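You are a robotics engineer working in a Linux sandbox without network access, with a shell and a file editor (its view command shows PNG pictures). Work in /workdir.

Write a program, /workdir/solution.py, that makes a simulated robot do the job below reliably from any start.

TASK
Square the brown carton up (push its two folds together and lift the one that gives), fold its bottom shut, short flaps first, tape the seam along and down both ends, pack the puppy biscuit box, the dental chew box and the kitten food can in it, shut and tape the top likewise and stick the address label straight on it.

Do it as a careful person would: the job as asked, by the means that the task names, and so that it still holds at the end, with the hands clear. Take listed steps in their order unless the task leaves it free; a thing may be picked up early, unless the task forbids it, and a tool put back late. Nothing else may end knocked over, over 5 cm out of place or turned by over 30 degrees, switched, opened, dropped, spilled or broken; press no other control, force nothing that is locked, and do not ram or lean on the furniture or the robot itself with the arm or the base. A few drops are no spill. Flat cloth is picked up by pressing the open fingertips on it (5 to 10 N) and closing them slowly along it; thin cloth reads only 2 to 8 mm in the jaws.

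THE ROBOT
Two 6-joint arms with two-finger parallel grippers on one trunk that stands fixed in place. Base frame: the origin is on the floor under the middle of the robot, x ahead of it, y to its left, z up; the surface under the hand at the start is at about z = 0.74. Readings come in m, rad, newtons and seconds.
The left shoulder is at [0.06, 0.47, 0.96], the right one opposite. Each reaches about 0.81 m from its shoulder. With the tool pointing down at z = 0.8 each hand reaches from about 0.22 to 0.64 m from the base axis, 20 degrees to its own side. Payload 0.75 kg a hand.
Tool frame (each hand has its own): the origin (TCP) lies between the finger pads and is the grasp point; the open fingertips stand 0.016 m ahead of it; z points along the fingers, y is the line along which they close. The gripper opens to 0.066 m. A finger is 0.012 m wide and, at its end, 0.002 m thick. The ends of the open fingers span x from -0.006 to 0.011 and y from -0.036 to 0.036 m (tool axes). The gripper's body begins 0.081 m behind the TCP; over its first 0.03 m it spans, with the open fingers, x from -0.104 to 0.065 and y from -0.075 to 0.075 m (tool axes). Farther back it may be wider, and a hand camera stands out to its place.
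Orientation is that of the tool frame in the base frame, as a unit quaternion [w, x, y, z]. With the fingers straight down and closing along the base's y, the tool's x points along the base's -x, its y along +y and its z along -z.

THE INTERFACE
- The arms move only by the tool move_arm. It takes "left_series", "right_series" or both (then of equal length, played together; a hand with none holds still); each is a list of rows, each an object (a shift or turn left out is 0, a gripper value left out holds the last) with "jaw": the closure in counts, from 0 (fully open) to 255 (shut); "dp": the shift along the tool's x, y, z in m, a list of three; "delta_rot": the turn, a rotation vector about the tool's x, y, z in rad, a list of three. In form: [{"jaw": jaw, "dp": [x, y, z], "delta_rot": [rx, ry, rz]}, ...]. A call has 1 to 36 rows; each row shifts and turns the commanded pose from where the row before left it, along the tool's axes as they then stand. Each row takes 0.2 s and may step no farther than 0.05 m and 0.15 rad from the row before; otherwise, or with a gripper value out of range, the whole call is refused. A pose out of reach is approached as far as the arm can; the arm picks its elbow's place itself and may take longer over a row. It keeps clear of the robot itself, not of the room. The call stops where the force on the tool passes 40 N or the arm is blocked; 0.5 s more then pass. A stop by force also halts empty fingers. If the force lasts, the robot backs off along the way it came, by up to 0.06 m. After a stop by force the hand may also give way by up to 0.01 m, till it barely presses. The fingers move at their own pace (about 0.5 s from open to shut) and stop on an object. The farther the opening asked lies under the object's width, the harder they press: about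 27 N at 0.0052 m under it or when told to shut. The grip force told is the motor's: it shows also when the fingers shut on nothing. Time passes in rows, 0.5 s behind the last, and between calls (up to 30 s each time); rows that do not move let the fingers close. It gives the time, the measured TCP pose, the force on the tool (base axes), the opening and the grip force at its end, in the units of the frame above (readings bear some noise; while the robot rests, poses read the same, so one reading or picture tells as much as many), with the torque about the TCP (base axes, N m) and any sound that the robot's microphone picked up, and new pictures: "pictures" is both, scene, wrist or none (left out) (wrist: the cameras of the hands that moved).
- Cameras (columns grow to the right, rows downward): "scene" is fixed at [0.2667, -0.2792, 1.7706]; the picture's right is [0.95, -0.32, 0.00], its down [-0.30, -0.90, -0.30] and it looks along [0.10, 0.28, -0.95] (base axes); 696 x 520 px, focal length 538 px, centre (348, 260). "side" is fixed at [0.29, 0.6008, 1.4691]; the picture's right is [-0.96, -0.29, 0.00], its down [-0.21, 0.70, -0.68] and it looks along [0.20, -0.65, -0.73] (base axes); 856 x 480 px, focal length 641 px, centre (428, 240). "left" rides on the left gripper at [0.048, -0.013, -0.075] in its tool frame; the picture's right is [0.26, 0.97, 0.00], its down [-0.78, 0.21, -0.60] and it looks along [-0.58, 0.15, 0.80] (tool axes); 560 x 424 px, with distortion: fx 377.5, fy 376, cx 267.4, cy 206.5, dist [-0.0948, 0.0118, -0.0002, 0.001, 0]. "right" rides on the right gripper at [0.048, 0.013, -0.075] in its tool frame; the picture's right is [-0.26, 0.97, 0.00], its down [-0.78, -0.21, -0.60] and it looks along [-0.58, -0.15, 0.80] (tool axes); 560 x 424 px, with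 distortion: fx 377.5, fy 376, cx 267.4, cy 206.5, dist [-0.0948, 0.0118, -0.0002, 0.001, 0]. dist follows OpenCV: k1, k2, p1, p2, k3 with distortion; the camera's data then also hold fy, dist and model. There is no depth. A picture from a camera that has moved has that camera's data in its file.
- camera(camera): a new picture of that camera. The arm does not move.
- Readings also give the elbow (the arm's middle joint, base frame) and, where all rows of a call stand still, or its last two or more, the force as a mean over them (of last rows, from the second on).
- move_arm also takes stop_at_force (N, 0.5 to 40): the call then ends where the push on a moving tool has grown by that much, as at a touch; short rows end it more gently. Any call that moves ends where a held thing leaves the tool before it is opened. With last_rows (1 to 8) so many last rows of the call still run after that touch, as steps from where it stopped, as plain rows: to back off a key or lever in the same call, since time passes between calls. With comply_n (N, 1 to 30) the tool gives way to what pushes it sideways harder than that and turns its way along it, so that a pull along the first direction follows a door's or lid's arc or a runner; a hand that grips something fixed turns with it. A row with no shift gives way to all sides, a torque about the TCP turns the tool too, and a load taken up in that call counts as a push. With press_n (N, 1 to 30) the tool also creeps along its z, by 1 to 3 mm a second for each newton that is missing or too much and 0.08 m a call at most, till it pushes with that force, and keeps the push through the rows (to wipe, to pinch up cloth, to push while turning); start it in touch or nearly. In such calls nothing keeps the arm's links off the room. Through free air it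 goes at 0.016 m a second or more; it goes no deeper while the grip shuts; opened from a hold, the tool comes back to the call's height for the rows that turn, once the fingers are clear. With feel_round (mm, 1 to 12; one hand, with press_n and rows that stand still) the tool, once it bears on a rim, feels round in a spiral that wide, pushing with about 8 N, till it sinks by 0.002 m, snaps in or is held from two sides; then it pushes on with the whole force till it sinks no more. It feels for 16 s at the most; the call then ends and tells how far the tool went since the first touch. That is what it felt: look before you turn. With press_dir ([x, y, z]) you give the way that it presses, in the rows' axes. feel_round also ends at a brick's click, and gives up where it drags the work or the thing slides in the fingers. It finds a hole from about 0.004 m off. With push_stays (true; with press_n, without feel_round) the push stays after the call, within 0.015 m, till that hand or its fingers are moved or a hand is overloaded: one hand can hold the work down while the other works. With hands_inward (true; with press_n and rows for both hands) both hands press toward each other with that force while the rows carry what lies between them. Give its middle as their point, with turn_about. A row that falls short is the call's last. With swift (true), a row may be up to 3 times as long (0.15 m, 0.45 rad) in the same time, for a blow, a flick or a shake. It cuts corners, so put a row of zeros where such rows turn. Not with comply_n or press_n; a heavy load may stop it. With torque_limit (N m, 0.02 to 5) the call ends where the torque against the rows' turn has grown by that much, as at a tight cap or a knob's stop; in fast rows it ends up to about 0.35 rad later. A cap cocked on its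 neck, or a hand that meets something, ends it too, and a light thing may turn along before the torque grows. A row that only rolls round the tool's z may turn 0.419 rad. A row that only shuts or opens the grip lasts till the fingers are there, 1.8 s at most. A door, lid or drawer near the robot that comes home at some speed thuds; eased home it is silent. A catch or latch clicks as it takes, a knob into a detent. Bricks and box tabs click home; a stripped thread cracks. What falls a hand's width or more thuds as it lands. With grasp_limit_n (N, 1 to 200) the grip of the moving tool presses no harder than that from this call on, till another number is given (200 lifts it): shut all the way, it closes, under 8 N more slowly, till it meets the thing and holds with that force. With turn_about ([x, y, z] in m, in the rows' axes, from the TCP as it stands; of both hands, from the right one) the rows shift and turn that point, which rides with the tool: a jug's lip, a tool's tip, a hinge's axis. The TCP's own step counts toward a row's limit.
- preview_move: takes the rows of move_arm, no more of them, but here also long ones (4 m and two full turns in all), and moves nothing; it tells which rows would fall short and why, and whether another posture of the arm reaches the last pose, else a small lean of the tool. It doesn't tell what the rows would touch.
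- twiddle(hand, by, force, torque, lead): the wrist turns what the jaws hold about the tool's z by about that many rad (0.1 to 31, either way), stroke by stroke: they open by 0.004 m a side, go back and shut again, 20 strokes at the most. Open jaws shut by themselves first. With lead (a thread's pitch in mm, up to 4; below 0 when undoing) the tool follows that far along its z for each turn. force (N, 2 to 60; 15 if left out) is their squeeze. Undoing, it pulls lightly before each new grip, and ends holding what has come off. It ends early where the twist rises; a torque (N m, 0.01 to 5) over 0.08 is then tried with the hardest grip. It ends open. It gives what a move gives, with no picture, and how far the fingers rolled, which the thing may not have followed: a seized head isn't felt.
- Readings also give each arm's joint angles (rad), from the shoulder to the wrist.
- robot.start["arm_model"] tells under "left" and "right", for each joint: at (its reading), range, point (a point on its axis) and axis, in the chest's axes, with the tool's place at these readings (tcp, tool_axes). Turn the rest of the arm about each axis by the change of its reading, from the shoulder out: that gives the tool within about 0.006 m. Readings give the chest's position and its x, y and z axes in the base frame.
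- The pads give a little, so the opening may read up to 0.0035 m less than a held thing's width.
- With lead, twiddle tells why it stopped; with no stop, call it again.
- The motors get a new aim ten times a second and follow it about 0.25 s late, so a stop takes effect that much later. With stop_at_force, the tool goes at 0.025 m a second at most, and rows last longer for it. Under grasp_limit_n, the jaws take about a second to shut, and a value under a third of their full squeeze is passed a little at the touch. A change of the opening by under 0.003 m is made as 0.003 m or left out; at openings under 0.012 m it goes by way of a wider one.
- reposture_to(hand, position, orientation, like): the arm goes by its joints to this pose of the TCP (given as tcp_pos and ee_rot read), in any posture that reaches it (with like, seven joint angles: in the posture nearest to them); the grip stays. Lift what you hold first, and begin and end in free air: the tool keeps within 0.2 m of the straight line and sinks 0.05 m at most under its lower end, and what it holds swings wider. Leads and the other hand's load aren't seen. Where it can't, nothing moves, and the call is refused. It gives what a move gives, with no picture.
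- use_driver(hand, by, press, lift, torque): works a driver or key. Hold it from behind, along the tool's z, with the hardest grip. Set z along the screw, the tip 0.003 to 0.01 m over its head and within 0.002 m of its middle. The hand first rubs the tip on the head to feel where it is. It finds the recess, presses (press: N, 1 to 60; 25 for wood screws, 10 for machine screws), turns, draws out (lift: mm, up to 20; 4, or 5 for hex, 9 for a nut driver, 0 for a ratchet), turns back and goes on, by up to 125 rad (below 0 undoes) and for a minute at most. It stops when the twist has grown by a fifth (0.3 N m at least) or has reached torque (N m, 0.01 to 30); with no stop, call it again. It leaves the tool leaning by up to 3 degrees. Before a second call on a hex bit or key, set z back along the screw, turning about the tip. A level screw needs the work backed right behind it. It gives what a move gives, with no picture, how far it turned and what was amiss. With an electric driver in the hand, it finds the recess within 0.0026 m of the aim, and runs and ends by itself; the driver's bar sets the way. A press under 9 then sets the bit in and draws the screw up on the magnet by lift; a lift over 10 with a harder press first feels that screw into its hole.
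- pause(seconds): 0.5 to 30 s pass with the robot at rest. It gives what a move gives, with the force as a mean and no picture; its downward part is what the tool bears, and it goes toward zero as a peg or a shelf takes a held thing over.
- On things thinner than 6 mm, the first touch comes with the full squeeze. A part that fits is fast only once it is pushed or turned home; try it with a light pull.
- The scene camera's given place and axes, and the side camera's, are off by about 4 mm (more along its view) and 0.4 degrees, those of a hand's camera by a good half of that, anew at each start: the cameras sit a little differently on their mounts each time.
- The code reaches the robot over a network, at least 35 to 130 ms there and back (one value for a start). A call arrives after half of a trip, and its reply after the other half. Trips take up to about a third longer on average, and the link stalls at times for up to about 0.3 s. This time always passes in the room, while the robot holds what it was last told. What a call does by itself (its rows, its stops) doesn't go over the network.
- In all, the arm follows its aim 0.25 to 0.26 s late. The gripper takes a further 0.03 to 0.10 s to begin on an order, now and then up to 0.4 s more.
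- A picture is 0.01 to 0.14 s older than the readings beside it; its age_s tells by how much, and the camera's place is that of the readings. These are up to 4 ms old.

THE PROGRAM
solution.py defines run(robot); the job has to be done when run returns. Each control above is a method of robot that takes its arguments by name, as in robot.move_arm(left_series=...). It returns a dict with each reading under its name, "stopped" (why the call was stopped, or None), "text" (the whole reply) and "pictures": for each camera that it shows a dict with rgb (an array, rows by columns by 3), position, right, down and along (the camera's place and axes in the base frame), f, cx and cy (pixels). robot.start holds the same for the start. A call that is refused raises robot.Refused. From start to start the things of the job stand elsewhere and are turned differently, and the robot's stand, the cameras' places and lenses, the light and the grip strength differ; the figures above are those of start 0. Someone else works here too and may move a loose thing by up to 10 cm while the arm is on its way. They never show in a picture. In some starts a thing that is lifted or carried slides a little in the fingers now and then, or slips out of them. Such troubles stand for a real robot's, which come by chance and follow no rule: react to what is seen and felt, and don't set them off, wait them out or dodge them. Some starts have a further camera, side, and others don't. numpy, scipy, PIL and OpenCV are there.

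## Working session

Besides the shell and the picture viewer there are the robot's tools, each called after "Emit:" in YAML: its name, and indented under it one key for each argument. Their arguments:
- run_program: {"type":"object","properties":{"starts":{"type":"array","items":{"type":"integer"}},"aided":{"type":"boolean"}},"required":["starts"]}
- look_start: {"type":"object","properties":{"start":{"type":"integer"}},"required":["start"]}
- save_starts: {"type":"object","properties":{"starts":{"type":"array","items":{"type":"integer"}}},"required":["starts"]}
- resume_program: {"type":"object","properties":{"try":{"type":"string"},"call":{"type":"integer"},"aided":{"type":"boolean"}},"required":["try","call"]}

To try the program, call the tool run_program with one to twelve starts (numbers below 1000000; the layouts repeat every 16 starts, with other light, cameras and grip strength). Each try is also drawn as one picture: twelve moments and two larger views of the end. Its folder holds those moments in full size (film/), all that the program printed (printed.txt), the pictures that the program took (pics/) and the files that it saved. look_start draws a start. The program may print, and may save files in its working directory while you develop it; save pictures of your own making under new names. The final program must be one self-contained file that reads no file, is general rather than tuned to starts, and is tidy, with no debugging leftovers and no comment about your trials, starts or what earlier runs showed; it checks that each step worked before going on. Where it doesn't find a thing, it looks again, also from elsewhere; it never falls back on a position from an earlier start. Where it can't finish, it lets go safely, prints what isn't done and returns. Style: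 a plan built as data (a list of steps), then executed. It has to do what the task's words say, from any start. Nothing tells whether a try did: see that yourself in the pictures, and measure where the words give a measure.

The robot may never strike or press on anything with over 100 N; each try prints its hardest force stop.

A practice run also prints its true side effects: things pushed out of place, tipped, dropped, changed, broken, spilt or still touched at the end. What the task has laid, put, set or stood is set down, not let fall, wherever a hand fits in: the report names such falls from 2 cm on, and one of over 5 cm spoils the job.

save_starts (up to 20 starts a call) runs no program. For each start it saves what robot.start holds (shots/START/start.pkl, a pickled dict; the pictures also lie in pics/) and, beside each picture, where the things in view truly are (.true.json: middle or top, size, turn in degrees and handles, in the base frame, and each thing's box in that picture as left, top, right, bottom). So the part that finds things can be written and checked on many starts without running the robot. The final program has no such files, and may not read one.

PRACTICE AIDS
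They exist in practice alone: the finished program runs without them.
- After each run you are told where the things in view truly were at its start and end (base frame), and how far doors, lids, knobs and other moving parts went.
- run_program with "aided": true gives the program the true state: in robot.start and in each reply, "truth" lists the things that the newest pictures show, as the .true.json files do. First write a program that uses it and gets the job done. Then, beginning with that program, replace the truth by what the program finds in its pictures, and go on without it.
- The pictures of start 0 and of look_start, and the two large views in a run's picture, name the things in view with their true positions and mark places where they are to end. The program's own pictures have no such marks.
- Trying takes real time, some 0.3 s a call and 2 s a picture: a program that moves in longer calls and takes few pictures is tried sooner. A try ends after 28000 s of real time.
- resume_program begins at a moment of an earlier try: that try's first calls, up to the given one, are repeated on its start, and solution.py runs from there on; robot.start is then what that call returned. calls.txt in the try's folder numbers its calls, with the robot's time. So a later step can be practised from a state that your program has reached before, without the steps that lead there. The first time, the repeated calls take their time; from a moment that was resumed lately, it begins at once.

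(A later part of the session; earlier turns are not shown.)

```bash
cd /workdir && sed -n 1,260p src/f_scripts.py
```

```text
# ---------------------------------------------------------------- the scripts

LEFT, RIGHT, NO_PUSH = ("left",), ("right",), np.zeros(3)
GUN_HANGS, HANDLE_WIDTH = (49, 0.05, 0.016), 0.022
LABEL_BITE, LABEL_LANE = 0.011, 0.042


def holds(hand, width, name):
    """A check that the jaws have something of that width between them."""
    def check(robot):
        if not width - 0.007 < robot.arm[hand].width < width + 0.004:
            raise Failure(f"the {hand} hand has no proper hold of the {name}")
    return check


def arrived(hands, within, what):
    """A check that hands got to their goals."""
    def check(robot):
        if any(np.linalg.norm(robot.arm[hand].miss) > within for hand in hands):
            raise Failure(f"something is in the way of {what}")
    return check


@options(along=(0, 0.02, -0.02, 0.035, -0.035), left_tilt=(0, 15, 30, 42, -15), right_tilt=(0, 15, -15, 25), left_roll=(1, -1),
         right_roll=(1, -1), slide=(0, 0.03, 0.05, 0.07, 0.09, 0.12, 0.14))
def squaring(carton, bite, along, left_tilt, right_tilt, left_roll, right_roll, slide):
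    """Push the lying carton's folds together and lift the right one, while the left fingertips bar the other.

    A flat carton is taken by its fold's edge, at the height bite, and left half open. An open one is taken between
    the fingers and bent far past square, as it springs back; if it is nearly square, it needs no bar.
    """
    F, now = carton.frame, 180 - math.degrees(carton.state[3])
    ahead, lean, flat, barred = F[:3, 0], 22, now < 6, now < 70
    now, fork = (2, 0.024) if flat else (now, 0.04)

    def slid(angle):
        return -barred * np.interp(angle, (max(now, 30), max(now + 8, 72)), (0, slide))

    def left(angle, out=0.0, up=0.0):
        z = rx(-rad(left_tilt)) @ slant(-Z, -X, np.interp(angle, (45, 90), (25, 44)))
        return F @ tip([LONG / 2 + 0.001 + slid(angle) + out, along, 0.002 + up],
                       aim(z, x=left_roll * np.cross(Z, z)))

    def right(angle, out=0.0, up=0.0):
        point = vec(slid(angle) - LONG / 2 - out, along, 2 * BOARD + up) + WIDE * slant(-X, Z, angle)
        if flat:
            point[2] -= 0.014 - bite
        else:
            point += fork * math.sin(rad(lean)) * vec(math.tan(rad(min(90 - angle, lean))), 0, -1) - BOARD * X
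        R = rx(-rad(right_tilt)) @ aim(slant(-Z, X, lean), y=right_roll * X)
        return F @ tip(point + right_roll * fork / 2 * R[:, 1], R)

    def both(angle, out=0.0, up=0.0, **more):
        return dict(dict(left=left(angle, out, up)) if barred else {}, right=right(angle, out, up), **more)

    def squeezing(angle, force=None, **more):
        across = (force or np.interp(angle, (2, 8, 20, 40, 70), (20, 22, 12, 5, 3))) * ahead
        down = np.interp(angle, (30, 45, 80, 92), (0, 1.5, 2, 5))
        return both(angle, push=dict(left=-barred * across, right=across - down * Z),
                    speed=0.005 if angle < 35 else 0.008, **more)

    def caught(robot):
        if (robot.right.miss - robot.left.miss) @ ahead > 0.018:
            raise Failure("a fingertip slipped off the carton's fold")

    def opened(robot):
        if (robot.right.miss - robot.left.miss) @ ahead < -0.004:
            raise Failure("the carton tilts and does not open")

    loose = dict.fromkeys(HANDS, NO_PUSH)
    holding = dict(check=caught, otherwise=[dict(left=0.008 * Z, right=0.008 * Z, push=loose), dict(dwell=2)])
    script = [both(now, 0.013, 0.08, travel=True, jaws=dict(left=OPEN, right=OPEN)),
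              both(now, 0.013, 0.06, jaws=dict(left=SHUT, right=fork), dwell=2),
              both(now, 0.013, 0.02, speed=0.012, feel=HANDS)]
    if barred:
        touching = dict(left=left(now, 0.013, -0.001), push=dict(left=-3 * Z), speed=0.005)
        if flat:
            corner = 0.001 + 0.01 * math.sin(rad(abs(right_tilt)))
            touching.update(right=right(now, 0.03, corner - bite), push=dict.fromkeys(HANDS, -3 * Z))
        script += [dict(touching, feel=HANDS), dict(dwell=1, feel=HANDS),
                   both(now, 0.012, push=loose, speed=0.004)]
    script += [both(now, 0.001, speed=0.004), squeezing(now, 8 if flat else None, dwell=1, **holding)]
    if flat:
        letting_down = [both(2, push=dict(left=-5 * ahead, right=5 * ahead), speed=0.008),
                        both(2, 0.012, 0.002, push=loose, speed=0.005)]
        return script + [
            squeezing(2, **holding), squeezing(8, **holding), *map(squeezing, (14, 20)),
            squeezing(30, check=opened, otherwise=letting_down), holding,
            *map(squeezing, (40, 50, 60, 72)), squeezing(85, dwell=35),
            dict(right=[shifted(right(angle), (slid(85) - slid(angle)) * ahead) for angle in (72, 60, 48)],
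                 push=loose, speed=0.005),
            dict(left=0.01 * ahead + 0.06 * Z, right=0.05 * Z - 0.03 * ahead, speed=0.012,
                 sweep=skin(carton.shape(np.where(np.arange(8) == 3, rad(156), carton.state)), 0.05) + slid(85) * ahead)]
    return script + [
        *[squeezing(angle) for angle in (14, 20, 30, 40, 50, 60, 72, 82, 92) if angle > now],
        dict(right=right(97), push=dict(left=NO_PUSH, right=1.5 * ahead - 7 * Z), speed=0.008),
        dict(left=[left(92) @ pose(-0.04 * Z), left(92, up=0.1) @ pose(-0.14 * Z)]) if barred else {},
        dict(right=[right(angle) for angle in (105, 115, 124, 131)], push=dict(right=ahead - 6 * Z), speed=0.008,
             dwell=45),
        dict(right=[right(angle) for angle in (122, 110, 98, 88)], push=dict(right=NO_PUSH), speed=0.006),
        dict(right=right(84, 0.01, 0.06), speed=0.015)]


@options(left_along=(0, 0.04, -0.04, 0.08), right_along=(0, 0.04, -0.04), left_lean=(20, 30, 40), left_swivel=(0, 25, 50),
         left_drag_roll=(1, -1), right_drag_roll=(1, -1), apart=(0.2, 0.15))
def dragging(carton, goal, left_along, right_along, left_lean, left_swivel, left_drag_roll, right_drag_roll, apart):
    """Press the lying carton flat with both hands and slide it to a goal frame."""
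    z = rz(rad(left_swivel)) @ slant(-Z, -X, left_lean)
    grips = dict(left=tip([0.09, left_along, 0.011], aim(z, x=left_drag_roll * np.cross(Z, z))),
                 right=tip([0.09 - apart, right_along, 0.014], aim(slant(-Z, X, 10), x=right_drag_roll * Y)))
    own, height = apply(inv(carton.frame), skin(carton.parts, 0.05)), WIDE * math.sin(carton.state[3])

    ways = {hand: unit(((goal - carton.frame) @ grips[hand])[:3, 3] + 0.004 * Z) for hand in HANDS}

    def both(done, up=0.0, force=0.0, pull=0.0, **more):
        T = shifted(between(carton.frame, goal, done), up * Z)
        return dict({hand: T @ grips[hand] for hand in HANDS}, speed=0.008,
                    push={hand: pull * ways[hand] - force * Z for hand in HANDS}, **more)

    return [both(0, height + 0.05, travel=True, jaws=dict.fromkeys(HANDS, SHUT)), both(0, height + 0.012, feel=HANDS),
            both(0, force=6, dwell=1, feel=HANDS),
            *[both(done, 0, 6, 3, turn=0.04, sweep=apply(between(carton.frame, goal, done), own)) for done in (0.5, 1)],
            both(1, 0, 6, dwell=1), both(1, 0.012), both(1, height + 0.05)]


def tumbling(carton, start, half, angle, end, squeeze, roll, tilts, left_roll):
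    """Squeeze the carton between the hands and turn it about the line between them, no higher than it needs.

    The open right hand drives, the shut left one is a pivot. start is the frame midway between them, with y to the
    left; end is the frame of the carton's middle when it is set down, with y to the left.
    """
    middle = apply(inv(start), carton.body(carton.state)[:3, 3])
    end = end @ pose(-ry(angle) @ middle - 0.002 * Z)
    own, shares = apply(inv(start), skin(carton.parts, 0.05)), np.linspace(0, 1, round(abs(angle) / 0.26) + 1)
    depths = [-(own @ ry(angle * done)[2]).min() for done in shares]
    pivot = aim(slant(-Y, -Z, tilts[0]), x=-Z) @ rz(rad(left_roll))

    def midway(done, z=None):
        M = between(start, end, done)
        return M if z is None else shifted(M, (z - M[2, 3]) * Z)

    def hands(done, z=None, out=0.0):
        turned = rad(roll) + angle * done
        tilt = rad(np.interp(done, (0, 1), tilts[1:])) * math.cos(turned)
        return dict(left=midway(done, z) @ tip((half + out) * Y + 0.005 * pivot[:, 0], pivot),
                    right=midway(done, z) @ tip(-(half + out) * Y, ry(turned) @ aim(Y, x=-Z) @ ry(tilt)))

    def carrying(done, z=None):
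        across = midway(done)[:3, 1]

        def held(robot):
            if (robot.right.miss - robot.left.miss) @ across > 0.016:
                raise Failure("the carton is not between the hands")

        return dict(hands(done, z), push=dict(left=-squeeze * across, right=squeeze * across), speed=0.012, turn=0.12,
                    sweep=apply(midway(done, z) @ pose(R=ry(angle * done)), own), check=held)

    return [dict(hands(0, start[2, 3] + 0.08, 0.04), travel=True, jaws=dict(left=SHUT, right=0.06)),
            dict(hands(0, out=0.015), feel=HANDS),
            dict(hands(0), speed=0.005),
            dict(push=carrying(0)["push"], dwell=1, feel=HANDS),
            *[carrying(done, TABLE + 0.022 + max(depths[k:])) for k, done in enumerate(shares)],
            dict(carrying(1), speed=0.008, dwell=1),
            dict(hands(1, out=0.02), push=dict(left=NO_PUSH, right=NO_PUSH), speed=0.008, may_stop=True),
            dict(hands(1, end[2, 3] + 0.1, 0.04))]


@options(x=(0.40, 0.42, 0.38, 0.44, 0.36), y=(-0.16, -0.14, -0.18, -0.12, -0.2, -0.1, -0.23), yaw=(0, -10, 10),
         roll=(90, -90, 60, -60), above=(0.015, 0.025, 0.035, 0.045), left_tilt=(10, 20, 30), right_tilt=(0, 8, 15),
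         left_roll=(0, 40, -40))
def standing_up(carton, x, y, yaw, roll, above, left_tilt, right_tilt, left_roll):
    """Stand the lying tube on its top flaps. The right fingers, one over the other, keep it from folding."""
    start = pose(carton.body(carton.state)[:3, 3] + above * Z, rz(carton.state[2] - math.pi / 2))
    end = shifted(spot(x, y, rad(yaw)), (FLAP + LONG_HINGE) * Z)
    return tumbling(carton, start, LONG / 2 + BOARD, math.pi / 2, end, 7, roll, (left_tilt, 0, right_tilt), left_roll)


@options(x=(0.40, 0.42, 0.38, 0.44, 0.36), y=(-0.25, -0.22, -0.19, -0.16, -0.13), yaw=(0, -10, 10, -20, 20),
         way=((1, 14), (-1, -14), (1, -166), (-1, 166)), left_tilt=(10, 20, 30), first_tilt=(8, 15, 22),
         last_tilt=(15, 22, 8), left_roll=(0, 40, -40))
def turning_over(carton, x, y, yaw, way, left_tilt, first_tilt, last_tilt, left_roll):
    """Turn the carton end over end on to its taped bottom."""
    start = shifted(carton.frame, (carton.middle - 0.016) * Z)
    end = shifted(spot(x, y, rad(yaw)), (LONG_HINGE + BOARD / 2) * Z)
    return tumbling(carton, start, WIDE / 2 + BOARD, way[0] * math.pi, end, 10, way[1],
                    (left_tilt, first_tilt, last_tilt), left_roll)


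@options(flap=(3, 1), roll=(1, -1), along=(0, -0.04, 0.04), lean=(0, -20, 20), bow=(0, -0.03, -0.06, 0.03))
def shifting(carton, goal, flap, roll, along, lean, bow):
    """Pinch an upright long flap and slide the carton to a goal frame."""
    K, side = carton.frame, 2 - flap
    point = vec(along, side * (WIDE + BOARD) / 2, carton.middle + LONG_HINGE)
    grip = pose(point + (FLAP - 0.022) * slant(Z, -side * Y, deg(carton.state[4 + flap])),
                aim(slant(-Z, X, lean), y=roll * Y))
    own = apply(inv(K), skin(carton.parts, 0.05))
    frames = [shifted(between(K, goal, done), bow * math.sin(math.pi * done) * Y) for done in np.linspace(0, 1, 7)[1:]]
    return [dict(right=shifted(K @ grip, 0.06 * Z), travel=True, jaws=dict(right=0.045)),
            dict(right=K @ grip, speed=0.012, check=arrived(RIGHT, 0.012, "pinching the flap")),
            dict(jaws=dict(right=SHUT), dwell=3),
            *[dict(right=T @ grip, sweep=apply(T, own), speed=0.012, turn=0.07) for T in frames],
            dict(dwell=1),
            dict(jaws=dict(right=0.045), dwell=3, may_stop=True),
            dict(right=shifted(goal @ grip, 0.06 * Z))]


@options(left_short_roll=(1, -1), right_short_roll=(1, -1), short_lean=(0, 8, -8))
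def folding_short_flaps(carton, left_short_roll, right_short_roll, short_lean):
    """Bend both short flaps in at once, far enough for them to stay nearly flat."""
    K, rolls = carton.frame, dict(left=left_short_roll, right=right_short_roll)
    peak = 136 if carton.stance == "on flaps" else 126

    def both(angle, force=0.0, out=0.0):
        leg = dict(push={}, speed=0.007)
        for hand, flap in (("left", 2), ("right", 0)):
            inward, at = SIDE[hand] * X, max(angle, deg(carton.state[4 + flap]))
            hinge, face = (carton.middle + SHORT_HINGE) * Z - inward * (LONG + BOARD) / 2, slant(-inward, Z, at)
            lean = np.interp(at, (0, 90, 125, 136), (50, 36, 29, 23)) + short_lean
            leg[hand] = K @ tip(hinge + 0.066 * slant(Z, inward, at) + (BOARD + out) * face,
                                aim(slant(-Z, inward, lean), x=rolls[hand] * inward))
            leg["push"][hand] = -force * K[:3, :3] @ face
        return leg

    return [dict(both(-20, out=0.04), travel=True, jaws=dict(left=SHUT, right=SHUT)),
            dict(both(-20, out=0.012), speed=0.012, feel=HANDS),
            *[both(angle, np.interp(angle, (0, 8, 30), (0, 2.5, 6))) for angle in (0, 8, 16, 30, 45, 60, 75, 90, 105, 118)],
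            dict(both(peak, 6), dwell=25),
            both(110, 2.5), both(90), both(70),
            dict(both(60, out=0.04), speed=0.02)]


@options(left_swivel=(0, -15, 15, -30, 30), right_swivel=(0, 15, -15, 30, -30), press_end=(1, -1),
         press_way=((1, -24, -0.058), (-1, 4, -0.005), (1, -16, -0.052), (-1, 14, -0.003), (1, -4, -0.042)),
         press_swivel=(0, 10, -10))
def folding_long_flaps(carton, left_swivel, right_swivel, press_end, press_way, press_swivel):
    """Bend the long flaps down in turn, by their edges, so that the carton does not slide. The short flaps, which
    would jam the first one, are held flat meanwhile."""
    K, swivels = carton.frame, dict(left=left_swivel, right=right_swivel)

    def edge(hand, angle, force=0.0, up=0.0, **more):
        """The flank of the fingers lies on the flap's edge."""
        inward, at = -SIDE[hand] * Y, max(angle, deg(carton.state[6 - SIDE[hand]]))
        pitch = np.interp(at, (38, 55, 86), (4, 20, 44))
        R = rz(rad(swivels[hand])) @ aim(slant(inward, -Z, pitch), x=-Z)
        point = (carton.middle + LONG_HINGE + up) * Z - inward * (WIDE + BOARD) / 2
        point += FLAP * slant(Z, inward, at) + BOARD / 2 * math.sin(rad(at)) * Z
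        return {hand: K @ pose(point - R @ vec(0.012, 0, TIP - 0.016), R), "speed": 0.006,
                "push": {hand: force * K[:3, :3] @ slant(-Z, inward, max(18 - pitch, 0))}, **more}

    def landing(hand):
        return [edge(hand, -20, up=0.012, speed=0.012, feel=(hand,)), edge(hand, -20, 5, feel=(hand,)), edge(hand, 12, 8)]

    def finishing(hand):
        return [*[edge(hand, angle, 5.5) for angle in (46, 55, 65, 76)],
                edge(hand, 86, 5.5, dwell=22, check=arrived((hand,), 0.016, "a long flap")),
                edge(hand, 72, 2), edge(hand, 58), edge(hand, 46),
                {hand: K[:3, :3] @ vec(0, 0.05 * SIDE[hand], 0.06), "speed": 0.015}]
```

```bash
cd /workdir && sed -n 260,520p src/f_scripts.py
```

```text
    def press(z, force=0.0, **more):
        """One open fingertip is on one short flap, and the flank of the other finger on the other one's edge."""
        roll, lean, lane = press_way
        R = rz(rad(press_swivel)) @ rx(rad(lean)) @ aim(slant(-Z, press_end * X, 20), x=roll * Y)
        upper = vec(press_end * 0.048, lane, carton.middle + SHORT_HINGE + z)
        return dict(right=K @ tip(upper - 0.035 * press_end * np.sign(R[0, 1]) * R[:, 1], R),
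                    push=dict(right=-force * Z), shun=[carton.flap(3), carton.flap(1), carton.flap(1, 33)], **more)

    return [dict(edge("left", -20, up=0.04), right=press(0.14)["right"], travel=True, jaws=dict(left=SHUT, right=OPEN)),
            press(0.055, feel=RIGHT), press(0.03, speed=0.008),
            press(-0.005, 5, speed=0.005, dwell=1, check=arrived(RIGHT, 0.012, "pressing the short flaps")),
            *landing("left"), edge("left", 24, 8), edge("left", 36, 7, dwell=1),
            press(0.01, speed=0.008), press(0.14), *finishing("left"),
            edge("right", -20, up=0.04, travel=True, jaws=dict(right=SHUT)), *landing("right"),
            edge("right", 24, 8), edge("right", 36, 7), *finishing("right")]


@options(hold_roll=(1, -1), hold_pitch=(45, 55, 62, 38), hold_swivel=(0, -15, 15))
def holding_shut(carton, hold_roll, hold_pitch, hold_swivel):
    """Press both long flaps shut with the open left hand, at the near end of the seam."""
    def left(z, force=0.0, **more):
        R = rz(rad(hold_swivel)) @ aim(slant(X, -Z, hold_pitch), x=hold_roll * Z)
        return dict(dict(left=carton.frame @ tip([-0.09, 0, carton.top + 0.002 + z], R), push=dict(left=-force * Z),
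                         speed=0.005), **more)

    return [left(0.1, travel=True, jaws=dict(left=OPEN)), left(0.07, speed=0.012, feel=LEFT),
            left(0.045), left(0.033, 4), left(0.018, 8), left(0, 10),
            left(0, 18, dwell=1, bear=LEFT, check=arrived(LEFT, 0.015, "holding the flaps shut"))]


def gun_grip(lean=40, along=0.056, height=0.02, swivel=0, across=0.0):
    """The tool's pose in the gun's frame."""
    return pose([along, across, height], rz(rad(swivel)) @ aim(slant(-Z, X, lean), x=X))


@options(swivel=(0, 5, -5, 10, -10, 15, -15))
def taking_the_gun(gun, swivel):
    T = gun.frame @ gun_grip(swivel=swivel)
    held = holds("right", HANDLE_WIDTH, gun.name)
    return [dict(right=shifted(T, 0.13 * Z), travel=True, jaws=dict(right=OPEN)),
            dict(right=shifted(T, 0.04 * Z), jaws=dict(right=0.046), speed=0.015, feel=RIGHT),
            dict(right=T, speed=0.01, check=arrived(RIGHT, 0.012, "the gun's handle")),
            dict(jaws=dict(right=SHUT), dwell=5, check=held),
            dict(right=shifted(T, 0.01 * Z), load=dict(right=Load(gun, gun_grip(), 0.45)), speed=0.005),
            dict(right=shifted(T, 0.04 * Z), load=dict(right=Load(gun, gun_grip())), speed=0.005, dwell=3),
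            dict(right=shifted(T, 0.1 * Z), load=dict(right=Load(gun, gun_grip(*GUN_HANGS))), speed=0.012, check=held)]


@options(swivel=(0, 5, -5, 10, -10, 15, -15))
def laying_the_gun_down(gun, place, along, swivel):
    T = place @ gun_grip(along=along, swivel=swivel)
    return [dict(right=shifted(T, 0.11 * Z), travel=True),
            dict(right=shifted(T, 0.05 * Z), speed=0.012),
            dict(right=shifted(T, 0.012 * Z), load=dict(right=Load(gun, gun_grip(), 0.45)), speed=0.005),
            dict(right=T, load=dict(right=Load()), speed=0.005, dwell=1),
            dict(jaws=dict(right=0.046), dwell=3, may_stop=True),
            dict(right=shifted(T, 0.06 * Z)), dict(right=shifted(T, 0.13 * Z), jaws=dict(right=OPEN), dwell=2)]


def gun_at(carton, grip, x, z, lead, normal=90, force=0.0, out=0.0, twist=0, **more):
    """A leg in which the gun's roller touches the point x, z of the carton's top from the direction normal.

    The handle is ahead of the roller by the lead angle.
    """
    K, face, R = carton.frame, slant(X, Z, normal), rz(rad(twist)) @ ry(-rad(lead)) @ np.column_stack([-Z, X, -Y])
    centre = vec(x, 0, carton.top - 0.001 + z) + (ROLLER_RADIUS + out) * face
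    return dict(dict(right=K @ pose(centre - R @ ROLLER, R) @ grip, push=dict(right=-force * K[:3, :3] @ face),
                     speed=0.005, turn=0.05), **more)


@options(x=(0.11, 0.14, 0.08, 0.05, 0.02), z=(0.08, 0.065), lead=(5, 15, -5))
def showing_the_gun(carton, gun, x, z, lead):
    return [gun_at(carton, gun_grip(*GUN_HANGS), x, z, lead, travel=True,
                   check=holds("right", HANDLE_WIDTH, gun.name))]


@options(last_lead=(76, 72, 69, 66, 62, 56), aside_swivel=(-55, -35, -75), aside_roll=(-1, 1), rise=(0.03, 0.06, 0.09),
         change=(-0.015, 0.0, 0.015, 0.03))
def taping(carton, gun, grip, last_lead, aside_swivel, aside_roll, rise, change):
    """Roll the gun up the far wall, along the seam and down the near wall, and draw it off till the tape parts.

    It steps over the corners, where it would jump if it pressed. The left hand holds the flaps, and moves aside when
    the roller has come to the point change.
    """
    K, end, roller = carton.frame, LONG / 2 + BOARD, functools.partial(gun_at, carton, grip)
    held, leads = holds("right", HANDLE_WIDTH, gun.name), np.linspace(min(last_lead + 7, 78), last_lead, 3)

    def aside(up, out=0.0):
        R = aim(rz(rad(aside_swivel)) @ X - Z, x=aside_roll * Z)
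        return K @ tip([-0.03 - out, 0.066 + out, carton.top + 0.005 + up], R)

    def far_wall(twist, force):
        return [roller(end, -TAPE_TAIL, -8, 0, out=0.012, twist=twist, speed=0.01, feel=RIGHT),
                *[roller(end, z, -8, 0, force, twist=twist) for z in (-TAPE_TAIL, -0.028, -0.01)]]

    def near_wall(z, force):
        return [roller(-end, z, leads[0], 180, out=0.012, feel=RIGHT, dwell=6),
                roller(-end, z, leads[0], 180, force, listen=True, dwell=1)]

    def unrolls(robot):
        return "rip" in robot.heard

    def sticks(robot):
        if not unrolls(robot):
            raise Failure("the tape does not stick to the carton")

    return [roller(end, 0.02, 0, 0, out=0.04, travel=True, load=dict(right=Load(gun, grip, touch=ROLLER)), check=held),
            dict(listen=True), *far_wall(0, 5.5),
            dict(unless=(unrolls, far_wall(-4, 6.5), far_wall(4, 6.5), far_wall(0, 9)), check=sticks),
            roller(end, -0.008, -8, 0, out=0.008), roller(end, 0, 4, 45, out=0.012),
            roller(end - 0.016, 0, 16, out=0.01, feel=RIGHT),
            roller(end - 0.016, 0, 18, 90, 8, dwell=2),
            *[roller(x, 0, 22, 90, 8, feel=RIGHT, check=held) for x in np.linspace(0.085, change, 4)],
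            dict(left=K[:3, :3] @ vec(-0.02, 0, 0.025), push=dict(left=NO_PUSH), speed=0.008),
            dict(left=aside(0.07, 0.04), travel=True, jaws=dict(left=SHUT)),
            dict(left=aside(0.025)),
            dict(left=aside(0), push=dict(left=-8 * Z), speed=0.008),
            dict(bear=LEFT), dict(push=dict(left=-18 * Z)),
            roller(-0.055, 0, 24, 90, 8, feel=RIGHT), roller(-0.095, 0, 30, 90, 8, feel=RIGHT, check=held),
            roller(-end + 0.012, 0, 33, 90, 7), roller(-end - 0.006, 0, 36, 90, 4),
            roller(-end, 0, 48, 160, 1, out=0.012), *near_wall(-0.014, 7.5),
            dict(unless=(lambda robot: unrolls(robot) and robot.right.miss[2] < 0.01,
                         near_wall(-0.02, 9), near_wall(-0.025, 10.5))),
            roller(-end, -0.028, leads[1], 180, 8), roller(-end, -0.042, leads[2], 180, 8),
            roller(-end, -0.042, last_lead, 180, out=0.012),
            roller(-end, rise / 2 - 0.055, 30, 180, out=0.05, turn=0.08),
            roller(-end, rise - 0.055, 20, 180, out=0.11, dwell=2),
            dict(left=0.06 * Z, right=0.06 * Z, push=dict(left=NO_PUSH), speed=0.012)]


def good_grip(good, turn, pitch, along=0.0):
    """The tool's pose in the frame of a box or can that it holds across its width."""
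    return pose([along, 0, good.size[2] - 0.007], rz(rad(turn)) @ aim(slant(-Z, X, pitch), y=Y))


def taking(good, hand, grip, away):
    """Take a box or can, draw it away (x, y) from what overhangs it and lift it."""
    start, held = good.frame @ grip, holds(hand, good.size[1], good.name)
    return [{hand: shifted(start, 0.085 * Z), "travel": True, "jaws": {hand: OPEN}},
            {hand: shifted(start, 0.035 * Z), "speed": 0.012, "feel": (hand,),
             "check": arrived((hand,), 0.012, f"the {good.name}")},
            {hand: start, "speed": 0.008, "check": arrived((hand,), 0.012, f"the {good.name}")},
            {"jaws": {hand: SHUT}, "dwell": 6, "check": held},
            {hand: [shifted(start, vec(*away, z)) for z in (0.015, 0.04, 0.065)], "load": {hand: Load(good, grip)},
             "speed": 0.015, "check": held}]


def setting_down(good, hand, way):
    """Lower a box or can through some tool poses, let it go at the last and rise to the height of the first."""
    held, free = holds(hand, good.size[1], good.name), arrived((hand,), 0.014, f"the {good.name}")
    return [{hand: way[0], "travel": True, "feel": (hand,), "check": held},
            *[{hand: T, "speed": 0.012, "check": lambda robot: (held(robot), free(robot))} for T in way[1:]],
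            {"jaws": {hand: min(OPEN, good.size[1] + 0.012)}, "load": {hand: Load()}, "dwell": 3, "may_stop": True},
            {hand: (way[0][2, 3] - way[-1][2, 3] + 0.02) * Z, "speed": 0.018}]


def standing_on_table(good, hand, grip, goal):
    return setting_down(good, hand, [shifted(goal @ grip, z * Z) for z in (0.05, 0.0)])


TURNS = (0, 180, 90, -90, 45, -45, 135, -135)
AWAYS = ((0, 0), (-0.025, 0), (0, -0.025), (-0.02, -0.02), (0.025, 0), (0, 0.025))


@options(heading=tuple(range(180, 540, 30)), far=(0.04, 0.06, 0.08), roll=(0, 90, 180, -90), lean=(0, 15, 30))
def nudging(good, hand, heading, far, roll, lean):
    """Press on a box or can and slide it out to where there is room round it."""
    way = rz(rad(heading))[:, 0]
    R, top = aim(slant(-Z, -way, lean), x=way) @ rz(rad(roll)), good.frame[:3, 3] + good.size[2] * Z

    def at(done, up, force=0.0, **more):
        return {hand: tip(top + done * far * way + up * Z, R), "push": {hand: -force * Z}, "speed": 0.008, **more}

    moved = [apply(shifted(good.frame, done * far * way), skin(good.own, 0.02)) for done in (0.5, 1)]
    room = apply(shifted(good.frame, far * way), skin([drum(0, 0, 0.05, (0.05, 0.09))], 0.02))
    return [at(0, 0.07, travel=True, jaws={hand: OPEN}), at(0, 0.05, jaws={hand: 0.02}, dwell=2),
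            at(0, 0.015, feel=(hand,)), at(0, 0, 4, dwell=1), at(0.5, 0, 4, sweep=moved[0]), at(1, 0, 4, sweep=moved[1]),
            at(1, 0.012), at(1, 0.07, sweep=room)]


@options(turn=TURNS, pitch=(0, 15, -15, 28, -28), along=(0, 0.02, -0.02), away=AWAYS,
         x=(0.34, 0.36, 0.32, 0.38, 0.3, 0.41), y=(-0.04, -0.06, -0.02, -0.08, 0.0), yaw=tuple(range(0, 360, 30)))
def passing_over(good, turn, pitch, along, away, x, y, yaw):
    """Set a box or can down with the left hand where the right one can take it."""
    goal, grip = spot(x, y, rad(yaw)), good_grip(good, turn, pitch, along if good.period else 0)
    room = [drum(0, 0, 0.085, (0.11, 0.13))] + good.own
    return [*taking(good, "left", grip, away), *standing_on_table(good, "left", grip, goal),
            dict(sweep=apply(goal, skin(room, 0.04)))]


@options(turn=TURNS, end=(0, 180), pitch=(0, 10, -10, 20, -20), along=(0, 0.015, -0.015), away=AWAYS,
         slot=tuple(itertools.product((0, 0.036, -0.043, 0.06, -0.06), (0.05, -0.05))))
def packing(good, carton, turn, end, pitch, along, away, slot):
    """Set a box or can down in a slot. The hand only just fits between the long flaps, so it leans over and goes in
    by a zigzag: first the fingers, then the lower end of its body, then the upper end."""
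    (x, y), grip = slot, good_grip(good, turn, pitch, along if good.period else 0)
    side, lean = math.copysign(1, y), rad(24)
    T = pose([x, 0, 2 * BOARD + 0.003 + good.size[1] / 2 * math.sin(lean)], rx(side * lean) @ rz(rad(end - turn))) @ grip
    _, tip_y, tip_z = apply(T, TIP * Z)
    way = [carton.frame @ shifted(T, [0, side * out - tip_y, z - tip_z]) for out, z in (
        (0.025, 0.24), (0.03, 0.195), (0.048, 0.175), (0.048, 0.125), (0.034, 0.105), (0.034, 0.065), (0.04, tip_z))]
    ends = [part for k in (0, 2) for part in carton.parts[3 * k:3 * k + 2]]
    return [*taking(good, "right", grip, away), *[dict(leg, shun=ends) for leg in setting_down(good, "right", way)]]


@options(roll=(1, -1), pitch=(30, 25, 36))
def labelling(label, carton, roll, pitch):
    """Peel the label off its feeder by the end that stands over, and lay it beside the seam, far end first."""
    R, back, K = aim(slant(X, -Z, pitch), y=roll * Z), -label.frame[:3, 0], carton.frame
    grip = tip([LABEL_BITE - LABEL_LENGTH / 2, 0, FEEDER_HEIGHT], R)
    hanging = Thing(label.name, [block((-0.045, 0.04), (-0.04, 0.04), (0, FEEDER_HEIGHT))], 0, mass=0)

    def left(x, z):
        return K @ tip([x + LABEL_BITE - LABEL_LENGTH / 2, LABEL_LANE, carton.top + z], R)

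    return [dict(left=shifted(label.frame @ grip, 0.05 * back + 0.06 * Z), travel=True, jaws=dict(left=OPEN)),
            dict(left=shifted(label.frame @ grip, 0.03 * back), jaws=dict(left=0.03), speed=0.015, feel=LEFT),
            dict(left=label.frame @ grip, speed=0.008),
            dict(jaws=dict(left=SHUT), dwell=5),
            *[dict(left=away * back + up * Z, speed=0.005) for away, up in ((0.015, 0.03), (0.02, 0.03), (0.06, 0.08))],
            dict(left=left(0.007, 0.12), travel=True, load=dict(left=Load(hanging, grip)), feel=LEFT),
            dict(left=left(0.007, 0.09), load=dict(left=Load()), speed=0.01, feel=LEFT),
            dict(left=[left(0.007, 0.06), left(0.002, 0.04), left(0, 0.025), left(0, 0.014)], speed=0.005)]


@options(right_roll=(1, -1), right_lean=(15, 25, 35, 5), left_roll=(1, -1), left_lean=(35, 45, 25))
def smoothing(carton, right_roll, right_lean, left_roll, left_lean):
    """Pin the laid label, let it go and stroke it down from the middle to each end while the other hand holds."""
    axes = dict(left=aim(slant(-Z, X, left_lean), y=left_roll * Y), right=aim(slant(-Z, -X, right_lean), y=right_roll * Y))
    K = carton.frame

    def at(hand, x, z, force=0.0, **more):
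        return {hand: K @ tip([x, LABEL_LANE, carton.top + z], axes[hand]), "push": {hand: -force * Z}, "speed": 0.008,
                **more}

    def strokes(hand):
        middle, end = SIDE[hand] * 0.004, -SIDE[hand] * 0.05
        return [leg for opening in (0.018, 0.052) for leg in (
            at(hand, middle, 0.015, jaws={hand: opening}, dwell=1), at(hand, middle, 0.001, 4), at(hand, end, 0.001, 4),
            at(hand, end, 0.015))]

    return [at("right", 0.047, 0.07, travel=True, jaws=dict(right=0.03)),
            at("right", 0.047, 0.02, feel=RIGHT), at("right", 0.047, 0.001, 12, feel=RIGHT),
            dict(jaws=dict(left=0.008), dwell=3, may_stop=True),
            dict(left=K[:3, :3] @ vec(-0.035, 0, 0.01), speed=0.004, may_stop=True),
            dict(left=K[:3, :3] @ vec(-0.04, 0, 0.06)),
            at("left", -0.01, 0.06, travel=True), at("left", 0, 0.02, feel=LEFT), *strokes("left"),
            at("left", -0.047, 0.001, 12, feel=LEFT), at("right", 0.047, 0.015), *strokes("right"),
            dict(left=0.07 * Z, right=0.07 * Z, push=dict(left=NO_PUSH), speed=0.012)]
```

```bash
cd /workdir && cat src/b_arm.py
```

```text
# ---------------------------------------------------------------- the arms

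HANDS = ("left", "right")
SIDE = {"left": 1, "right": -1}
OTHER = {"left": "right", "right": "left"}
SHOULDER = {hand: vec(0.06, 0.47 * side, 0.96) for hand, side in SIDE.items()}
MIRROR = {"left": vec(-1, 1, 1, -1, 1, -1), "right": np.ones(6)}
UPPER, UPPER_BEND, FORE, HAND, TIP = 0.3059, 0.1974, 0.3, 0.1998, 0.016
LIMITS = np.array([[-3.05, 3.05], [-1.81, 1.22], [0.26, 3.1], [-3.05, 3.05], [0.08, 2.19], [-3.05, 3.05]])
OPEN, SHUT, FULL_GRIP = 0.066, 0.0, 200
STIFFNESS = vec(80, 225, 165, 65, 85, 28)
FRICTION = vec(4.2, 4.0, 4.0, 2.0, 1.8, 4.8) / 1000
FRICTION_PER_LOAD = vec(0, 0.48, 0.4, 0, 0, 0)
SAG = np.array([[0, 11, 0, 0, 0, 0], [0, 24, 19, 0, 0, 0], [0, 19, 9, 35, 24, 0]]) / 1000
STAND = [block((-0.4, 0.175), (-0.62, 0.62), (0.7, 0.835))] + [drum(0.06, 0.47 * side, 0.075, (0.8, 1.0))
                                                                for side in SIDE.values()]
GRIPPER = {hand: [block((-0.035, 0.022), (-0.075, 0.075), (-0.098, -0.073)),
                  block((0.02, 0.063), (-0.013 * side - 0.014, -0.013 * side + 0.014), (-0.09, -0.068)),
                  block((-0.105, -0.04), (-0.027, 0.027), (-0.14, -0.097)),
                  block((-0.035, 0.032), (-0.032, 0.032), (-0.215, -0.098))] for hand, side in SIDE.items()}
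GRIPPER_SKIN = {hand: skin(parts, 0.017) for hand, parts in GRIPPER.items()}
LINK = [block((-0.035, 0.035), (-0.035, 0.035), (0, FORE))]
LINK_SKIN = skin(LINK, 0.04)
FINGER_SKIN = np.array([(x * min(0.003 + 0.32 * back, 0.023), y * min(0.002 + 0.37 * back, 0.025), TIP - back)
                        for back in np.arange(0, 0.09, 0.008) for x in (-1, 1) for y in (0, 1)])


def tip(point, R):
    """The tool pose with axes R whose fingertips are at the point."""
    return pose(np.asarray(point, float) - TIP * R[:, 2], R)


def fingers(opening):
    one = FINGER_SKIN + opening / 2 * Y
    return np.vstack([one, one * vec(1, -1, 1)])


def forward(hand, q):
    """Tool pose, elbow and wrist for six joint angles (counted as on the right arm)."""
    elbow = SHOULDER[hand] + UPPER * (rz(q[0]) @ ry(q[1] + UPPER_BEND))[:, 2]
    R = rz(q[0]) @ ry(q[1] + q[2])
    wrist = elbow + FORE * R[:, 2]
    R = R @ rz(q[3]) @ ry(q[4]) @ rz(q[5])
    return pose(wrist + HAND * R[:, 2], R), elbow, wrist


def solve(hand, T):
    """The joint angles for a tool pose, with the elbow up and the wrist bent forward, and how far they keep from
    their nearest limit: below 0 where the pose is out of reach."""
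    w = T[:3, 3] - HAND * T[:3, 2] - SHOULDER[hand]
    far = math.hypot(*w)
    d = min(max(far, 0.05), UPPER + FORE - 0.0001)
    q0 = math.atan2(w[1], w[0])
    lean = math.atan2(math.hypot(w[0], w[1]), w[2]) - math.acos((UPPER ** 2 + d * d - FORE ** 2) / (2 * UPPER * d))
    q1 = lean - UPPER_BEND
    q2 = math.acos((d * d - UPPER ** 2 - FORE ** 2) / (2 * UPPER * FORE)) + UPPER_BEND
    M = (rz(q0) @ ry(q1 + q2)).T @ T[:3, :3]
    q = vec(q0, q1, q2, math.atan2(M[1, 2], M[0, 2]), math.acos(min(1, max(-1, M[2, 2]))),
            math.atan2(M[2, 1], -M[2, 0]))
    return q, min((q - LIMITS[:, 0]).min(), (LIMITS[:, 1] - q).min()) - 10 * abs(far - d)


def posture(hand, T):
    q, slack = solve(hand, T)
    if slack <= 0:
        raise Failure(f"the {hand} arm cannot reach {T[:3, 3].round(3)}")
    return q


def links(hand, q):
    """The frames of the tool, the forearm and the upper arm."""
    T, elbow, wrist = forward(hand, q)
    level = rz(q[0])
    return T, pose(elbow, level @ ry(q[1] + q[2])), pose(SHOULDER[hand], level @ ry(q[1] + UPPER_BEND))


def arm_parts(hand, q, opening):
    T, fore, upper = links(hand, q)
    jaws = [block((-wide, wide), (-opening / 2 - wide, opening / 2 + wide), z)
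            for wide, z in ((0.012, (-0.012, TIP)), (0.024, (-0.073, -0.012)))]
    return placed(T, GRIPPER[hand] + jaws) + placed(fore, LINK) + placed(upper, LINK)


def arm_skin(hand, q, opening):
    """Points on the fingers, and on the rest of the hand and the forearm."""
    T, fore, _ = links(hand, q)
    return apply(T, fingers(opening)), np.vstack([apply(T, GRIPPER_SKIN[hand]), apply(fore, LINK_SKIN)])


def levers(hand, q):
    """The tool pose, the points where weights act and a function that gives the joint torques of a force."""
    T, elbow, wrist = forward(hand, q)
    level, fore = rz(q[0])[:, 1], rz(q[0]) @ ry(q[1] + q[2])
    axes = np.array([Z, level, level, fore[:, 2], (fore @ rz(q[3]))[:, 1], T[:3, 2]])
    pivots = np.array([SHOULDER[hand], SHOULDER[hand], elbow, wrist, wrist, wrist])
    return T, (elbow, wrist, T[:3, 3]), lambda point, force: (np.cross(axes, point - pivots)) @ force


def give(hand, q, load, push):
    """How far the joints must be commanded past where they are for the hand to push with a force."""
    T, _, torque = levers(hand, q)
    return torque(apply(T, load.touch), push) / STIFFNESS


class Load:
    """What a hand carries: a thing in whose frame the tool has the pose grip, and the point with which it touches."""

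    def __init__(self, thing=None, grip=np.eye(4), share=1.0, touch=None):
        self.thing, self.grip = thing, grip
        self.parts = placed(inv(grip), thing.own) if thing else []
        self.skin = skin(self.parts, 0.02) if thing else np.zeros((0, 3))
        self.mass, self.centre = (share * thing.mass, apply(inv(grip), thing.centre)) if thing else (0.0, 0 * Z)
        self.touch = TIP * Z if touch is None else apply(inv(grip), touch)


class Arm:
    """One soft arm. It leads each wanted pose by the sag and the friction of its joints, and by the wanted push."""

    def __init__(self, hand, reading):
        self.hand, self.opening, self.load, self.anchored = hand, OPEN, Load(), False
        self.zero, self.flex, self.play, self.way = np.zeros((4, 6))
        self.read(reading)
        self.sent = self.read_pose
        self.stay()

    def read(self, reading):
        h = self.hand
        w, x, y, z = reading[h + "_ee_rot"]
        self.read_pose = pose(reading[h + "_tcp_pos"], Rotation.from_quat([x, y, z, w]).as_matrix())
        self.joints = np.array(reading[h + "_joint angles"])[[0, 1, 3, 4, 5, 6]] * MIRROR[h]
        self.width = reading[h + "_width"]

    def weight_lag(self, q):
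        T, points, torque = levers(self.hand, q)
        lag = sum(sag * torque(point, Z) for sag, point in zip(SAG, points))
        return lag + torque(apply(T, self.load.centre), 9.81 * self.load.mass * Z) / STIFFNESS

    def error(self, lag):
        """How far the joints truly stand from their readings."""
        return self.zero - self.flex * lag - self.play * np.tanh(lag / 0.0005)

    @property
    def true_joints(self):
        return self.joints + self.error(self.weight_lag(self.joints))

    @property
    def pose(self):
        return forward(self.hand, self.true_joints)[0]

    @property
    def miss(self):
        """How far the point that touches stands from its goal."""
        return apply(self.pose, self.load.touch) - apply(self.goal, self.load.touch)

    def stay(self):
        """Want the pose that the arm has now."""
        self.q, self.goal, self.push, self.offset = self.true_joints, self.pose, np.zeros(3), np.zeros(3)

    def feel(self, steering=0.7):
        """From now on allow for where the surface truly is along the push, and steer against the miss across it."""
        way = self.push / max(np.linalg.norm(self.push), 1e-9)
        steered = self.offset - steering * self.miss
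        self.offset = np.clip(steered + way * (way @ (self.miss - steered)), -0.015, 0.015)

    def skin(self, q):
        return np.vstack([*arm_skin(self.hand, q, self.opening), apply(forward(self.hand, q)[0], self.load.skin)])

    def parts(self, q):
        return arm_parts(self.hand, q, self.opening) + placed(forward(self.hand, q)[0], self.load.parts)

    def lead(self, q, way, push):
        """The pose to command so that the joints come to q and the hand pushes as wanted."""
        lag = self.weight_lag(q)
        friction = way * (FRICTION + FRICTION_PER_LOAD * np.abs(lag))
        return forward(self.hand, q - self.error(lag) + lag + friction + give(self.hand, q, self.load, push))[0]

    def follow(self, stations):
        """The commanded poses and openings along a list of (pose, push, opening), and the state that they end in."""
        commands, q, way = [], self.q, self.way
        for T, push, opening in stations:
            last, wanted = q, shifted(T, self.offset)
            if max(gap(forward(self.hand, q)[0], wanted)) > 1e-6:
                q = posture(self.hand, wanted)
            if np.abs(q - last).max() > 1.5:
                raise Failure(f"the {self.hand} wrist would have to swing round")
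            way = np.clip(way + (q - last) / 0.002, -1, 1)
            commands.append((self.lead(q, way, push), opening))
        return commands, (T, q, way, push)


def route(arm, goal, obstacles, margin=0.03):
    """Joint angles at the corners of a way to the goal posture that keeps clear of the obstacles."""
    solid, random = Solid(obstacles), np.random.default_rng(0)
    ends = np.minimum(solid.distances(arm.skin(arm.q)), solid.distances(arm.skin(goal)))
    needed = np.minimum(margin, ends - 0.002 - 0.15 * np.abs(ends))

    def free(q):
        ahead = UPPER * math.sin(q[1] + UPPER_BEND) + FORE * math.sin(q[1] + q[2])
        return ahead > 0.03 and q[1] + q[2] > 1.1 and (solid.distances(arm.skin(q)) >= needed).all()

    def clear(a, b):
        steps = np.linspace(0, 1, int(np.abs(b - a).max() / 0.05) + 2)[1:-1]
        return all(free(a + s * (b - a)) for s in random.permutation(steps))

    if clear(arm.q, goal):
        return [arm.q, goal]
    trees = [[arm.q]], [[goal]]
    for attempt in range(1500):
        wish = arm.q + random.random(6) * (goal - arm.q) + random.normal(size=6) * (0.2 + attempt / 1000)
        wish = np.clip(wish, LIMITS[:, 0] + 0.1, LIMITS[:, 1] - 0.1)
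        grown, other = trees[attempt % 2], trees[1 - attempt % 2]
        near = min(grown, key=lambda way: np.abs(way[-1] - wish).sum())
        new = near[-1] + (wish - near[-1]) * min(1, 0.7 / np.abs(wish - near[-1]).max())
        if not (free(new) and clear(near[-1], new)):
            continue
        grown.append(near + [new])
        near = min(other, key=lambda way: np.abs(way[-1] - new).sum())
        if clear(new, near[-1]):
            corners = (grown[-1] + near[::-1])[::-1 if attempt % 2 else 1]
            way = corners[:1]
            while len(corners) > 1:
                reach = next(k for k in range(len(corners) - 1, 0, -1) if k == 1 or clear(corners[0], corners[k]))
                corners = corners[reach:]
                way.append(corners[0])
            return way
    raise Failure(f"the {arm.hand} arm finds no free way")


def paced(hand, corners, pace):
    """Joint angles, one set for each row, along the corners of a way."""
    rows = []
    for a, b in zip(corners, corners[1:]):
        fine = np.linspace(a, b, int(np.abs(b - a).max() / 0.02) + 2)
        poses = [forward(hand, q)[0] for q in fine]
        gaps = np.array([gap(A, B) for A, B in zip(poses, poses[1:])]) / vec(0.042, 0.13)
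        length = np.append(0, np.cumsum(np.maximum(gaps.max(1), np.abs(fine[1] - fine[0]).max() / 0.2))) / pace
        marks = np.linspace(0, length[-1], math.ceil(length[-1] + 1e-9) + 1)[1:]
        rows += [a + s * (b - a) for s in np.interp(marks, length, np.linspace(0, 1, len(fine)))] + [b]
    return rows[:-1]


def path_from(start, poses):
    """The poses of a way; they are given as one pose, as a list of poses or as a shift."""
    if not isinstance(poses, np.ndarray):
        return [start, *poses]
    return [start, poses if poses.ndim == 2 else shifted(start, poses)]


def lay_out(stations, left=(), right=(), push=None, jaws=None, speed=0.025, turn=0.1, dwell=0):
    """Add a leg to the hands' stations, one for each row.

    The hands go together through their poses, at a speed and a turn per row, and then rest for some rows.
    push gives a hand the force (N) that it is to exert from now on, jaws its opening (m).
    """
    paths = {hand: path_from(stations[hand][-1][0], poses) for hand, poses in zip(HANDS, (left, right))}
    count = max(2, *map(len, paths.values())) + dwell
    paths = {hand: path + path[-1:] * (count - len(path)) for hand, path in paths.items()}
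    pushes = {hand: (way[-1][1], np.asarray((push or {}).get(hand, way[-1][1]), float))
              for hand, way in stations.items()}
    openings = {hand: (jaws or {}).get(hand, way[-1][2]) for hand, way in stations.items()}
    for k in range(count - 1):
        rows = max(max(d / speed, a / turn) for d, a in [gap(path[k], path[k + 1]) for path in paths.values()])
        if k == 0:
            rows = max(rows, *(np.linalg.norm(b - a) / 3 for a, b in pushes.values()))
        rows = max(1, math.ceil(rows - 1e-4))
        for s, (hand, (a, b)) in itertools.product(np.arange(1, rows + 1) / rows, pushes.items()):
            stations[hand].append((between(paths[hand][k], paths[hand][k + 1], s), b if k else a + s * (b - a),
                                   openings[hand]))


class Robot:
    """Both arms. Each call has rows for both, since an idle hand would let its push go."""

    def __init__(self, link):
        self.link, self.heard, self.grip_limit = link, "", FULL_GRIP
        self.arm = {hand: Arm(hand, link.start) for hand in HANDS}
        self.left, self.right = self.arm["left"], self.arm["right"]

    def call(self, control, **arguments):
        try:
            reading = getattr(self.link, control)(**arguments)
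        except self.link.Refused as refusal:
            raise Failure(f"the robot refused a move ({refusal})") from refusal
        for arm in self.arm.values():
            arm.read(reading)
        self.heard += reading["text"]
        return reading

    def move(self, *legs, may_stop=False):
        """Carry out legs (see lay_out) in one sweep. Returns whether they ran to their end."""
        stations = {hand: [(arm.goal, arm.push, arm.opening)] for hand, arm in self.arm.items()}
        for leg in legs:
            lay_out(stations, **leg)
        commands, ends = zip(*(self.arm[hand].follow(stations[hand][1:]) for hand in HANDS))
        stopped = self.play(commands)
        for (hand, arm), end in zip(self.arm.items(), ends):
            if not stopped:
                arm.goal, arm.q, arm.way, arm.push = end
                continue
            arm.sent, arm.anchored = arm.read_pose, False
            if any(hand in leg or hand in leg.get("push", ()) for leg in legs):
                arm.stay()
        if stopped and not may_stop:
            raise Failure(f"a move was stopped ({stopped})")
        return not stopped

    def play(self, commands):
        """Send both hands' commanded poses and openings as rows. Returns why they were stopped, or None."""
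        rows = [[(arm.sent, arm.opening) for arm in self.arm.values()]]
        for row in zip(*commands):
            pairs = [(A, B, opening) for (A, _), (B, opening) in zip(rows[-1], row)]
            pieces = math.ceil(max(max(d / 0.049, a / 0.148, 1) for d, a in [gap(A, B) for A, B, _ in pairs]))
            rows += [[(between(A, B, (k + 1) / pieces), opening) for A, B, opening in pairs] for k in range(pieces)]
        for first in range(0, len(rows) - 1, 36):
            series = {}
            for arm, own in zip(self.arm.values(), zip(*rows[first:first + 37])):
                steps = [(inv(A) @ B, opening) for (A, _), (B, opening) in zip(own, own[1:])]
                series[arm.hand + "_series"] = [
                    {"jaw": round(255 * (1 - opening / OPEN)), "dp": D[:3, 3].round(7).tolist(),
                     "delta_rot": rotvec(D[:3, :3]).round(7).tolist()} for D, opening in steps]
                arm.sent, arm.opening = own[-1]
            reading = self.call("move_arm", grasp_limit_n=self.grip_limit, **series)
            if reading["stopped"] or "approached as far" in reading["text"]:
                return reading["stopped"] or "out of reach"
        return None

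    def anchor(self, hand):
        """In free air: go to the goal by the joints, after which the commanded pose is known exactly."""
        arm = self.arm[hand]
        arm.push, arm.anchored = np.zeros(3), True
        arm.sent = arm.lead(arm.q, arm.way, arm.push)
        x, y, z, w = Rotation.from_matrix(arm.sent[:3, :3]).as_quat().tolist()
        self.call("reposture_to", hand=hand, position=arm.sent[:3, 3].tolist(), orientation=[w, x, y, z],
                  like=np.insert(arm.q * MIRROR[hand], 2, 0.0).tolist())

    def travel(self, obstacles, goals, jaws=None):
        """Take hands through free air to their goals, round the obstacles and each other."""
        ends, rows = {hand: posture(hand, T) for hand, T in goals.items()}, {}
        order = sorted(ends, key=lambda hand: -self.apart({hand: ends[hand]}))
        for hand in order:
            arm, other = self.arm[hand], self.arm[OTHER[hand]]
            arm.offset, arm.opening = np.zeros(3), (jaws or {}).get(hand, arm.opening)
            beside = other.parts(ends[other.hand] if other.hand in rows else other.q)
            rows[hand] = paced(hand, route(arm, ends[hand], obstacles + beside), 0.5 if arm.load.parts else 1)
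        together = all(self.apart({hand: way[min(k, len(way) - 1)] for hand, way in rows.items()}) > 0.04
                       for k in range(max(map(len, rows.values()))))
        for hands in [order] if together else [[hand] for hand in order]:
            self.move(dict({hand: [forward(hand, q)[0] for q in rows[hand]] for hand in hands}, speed=1, turn=1))
        for hand in order:
            arm = self.arm[hand]
            if (not arm.anchored or np.linalg.norm(arm.miss) > 0.015) and not self.arm[OTHER[hand]].push.any():
                self.anchor(hand)

    def apart(self, joints):
        """The room between the arms, with some of them at other joint angles."""
        left, right = (joints.get(hand, self.arm[hand].q) for hand in HANDS)
        return Solid(self.right.parts(right)).distances(self.left.skin(left)).min()
```

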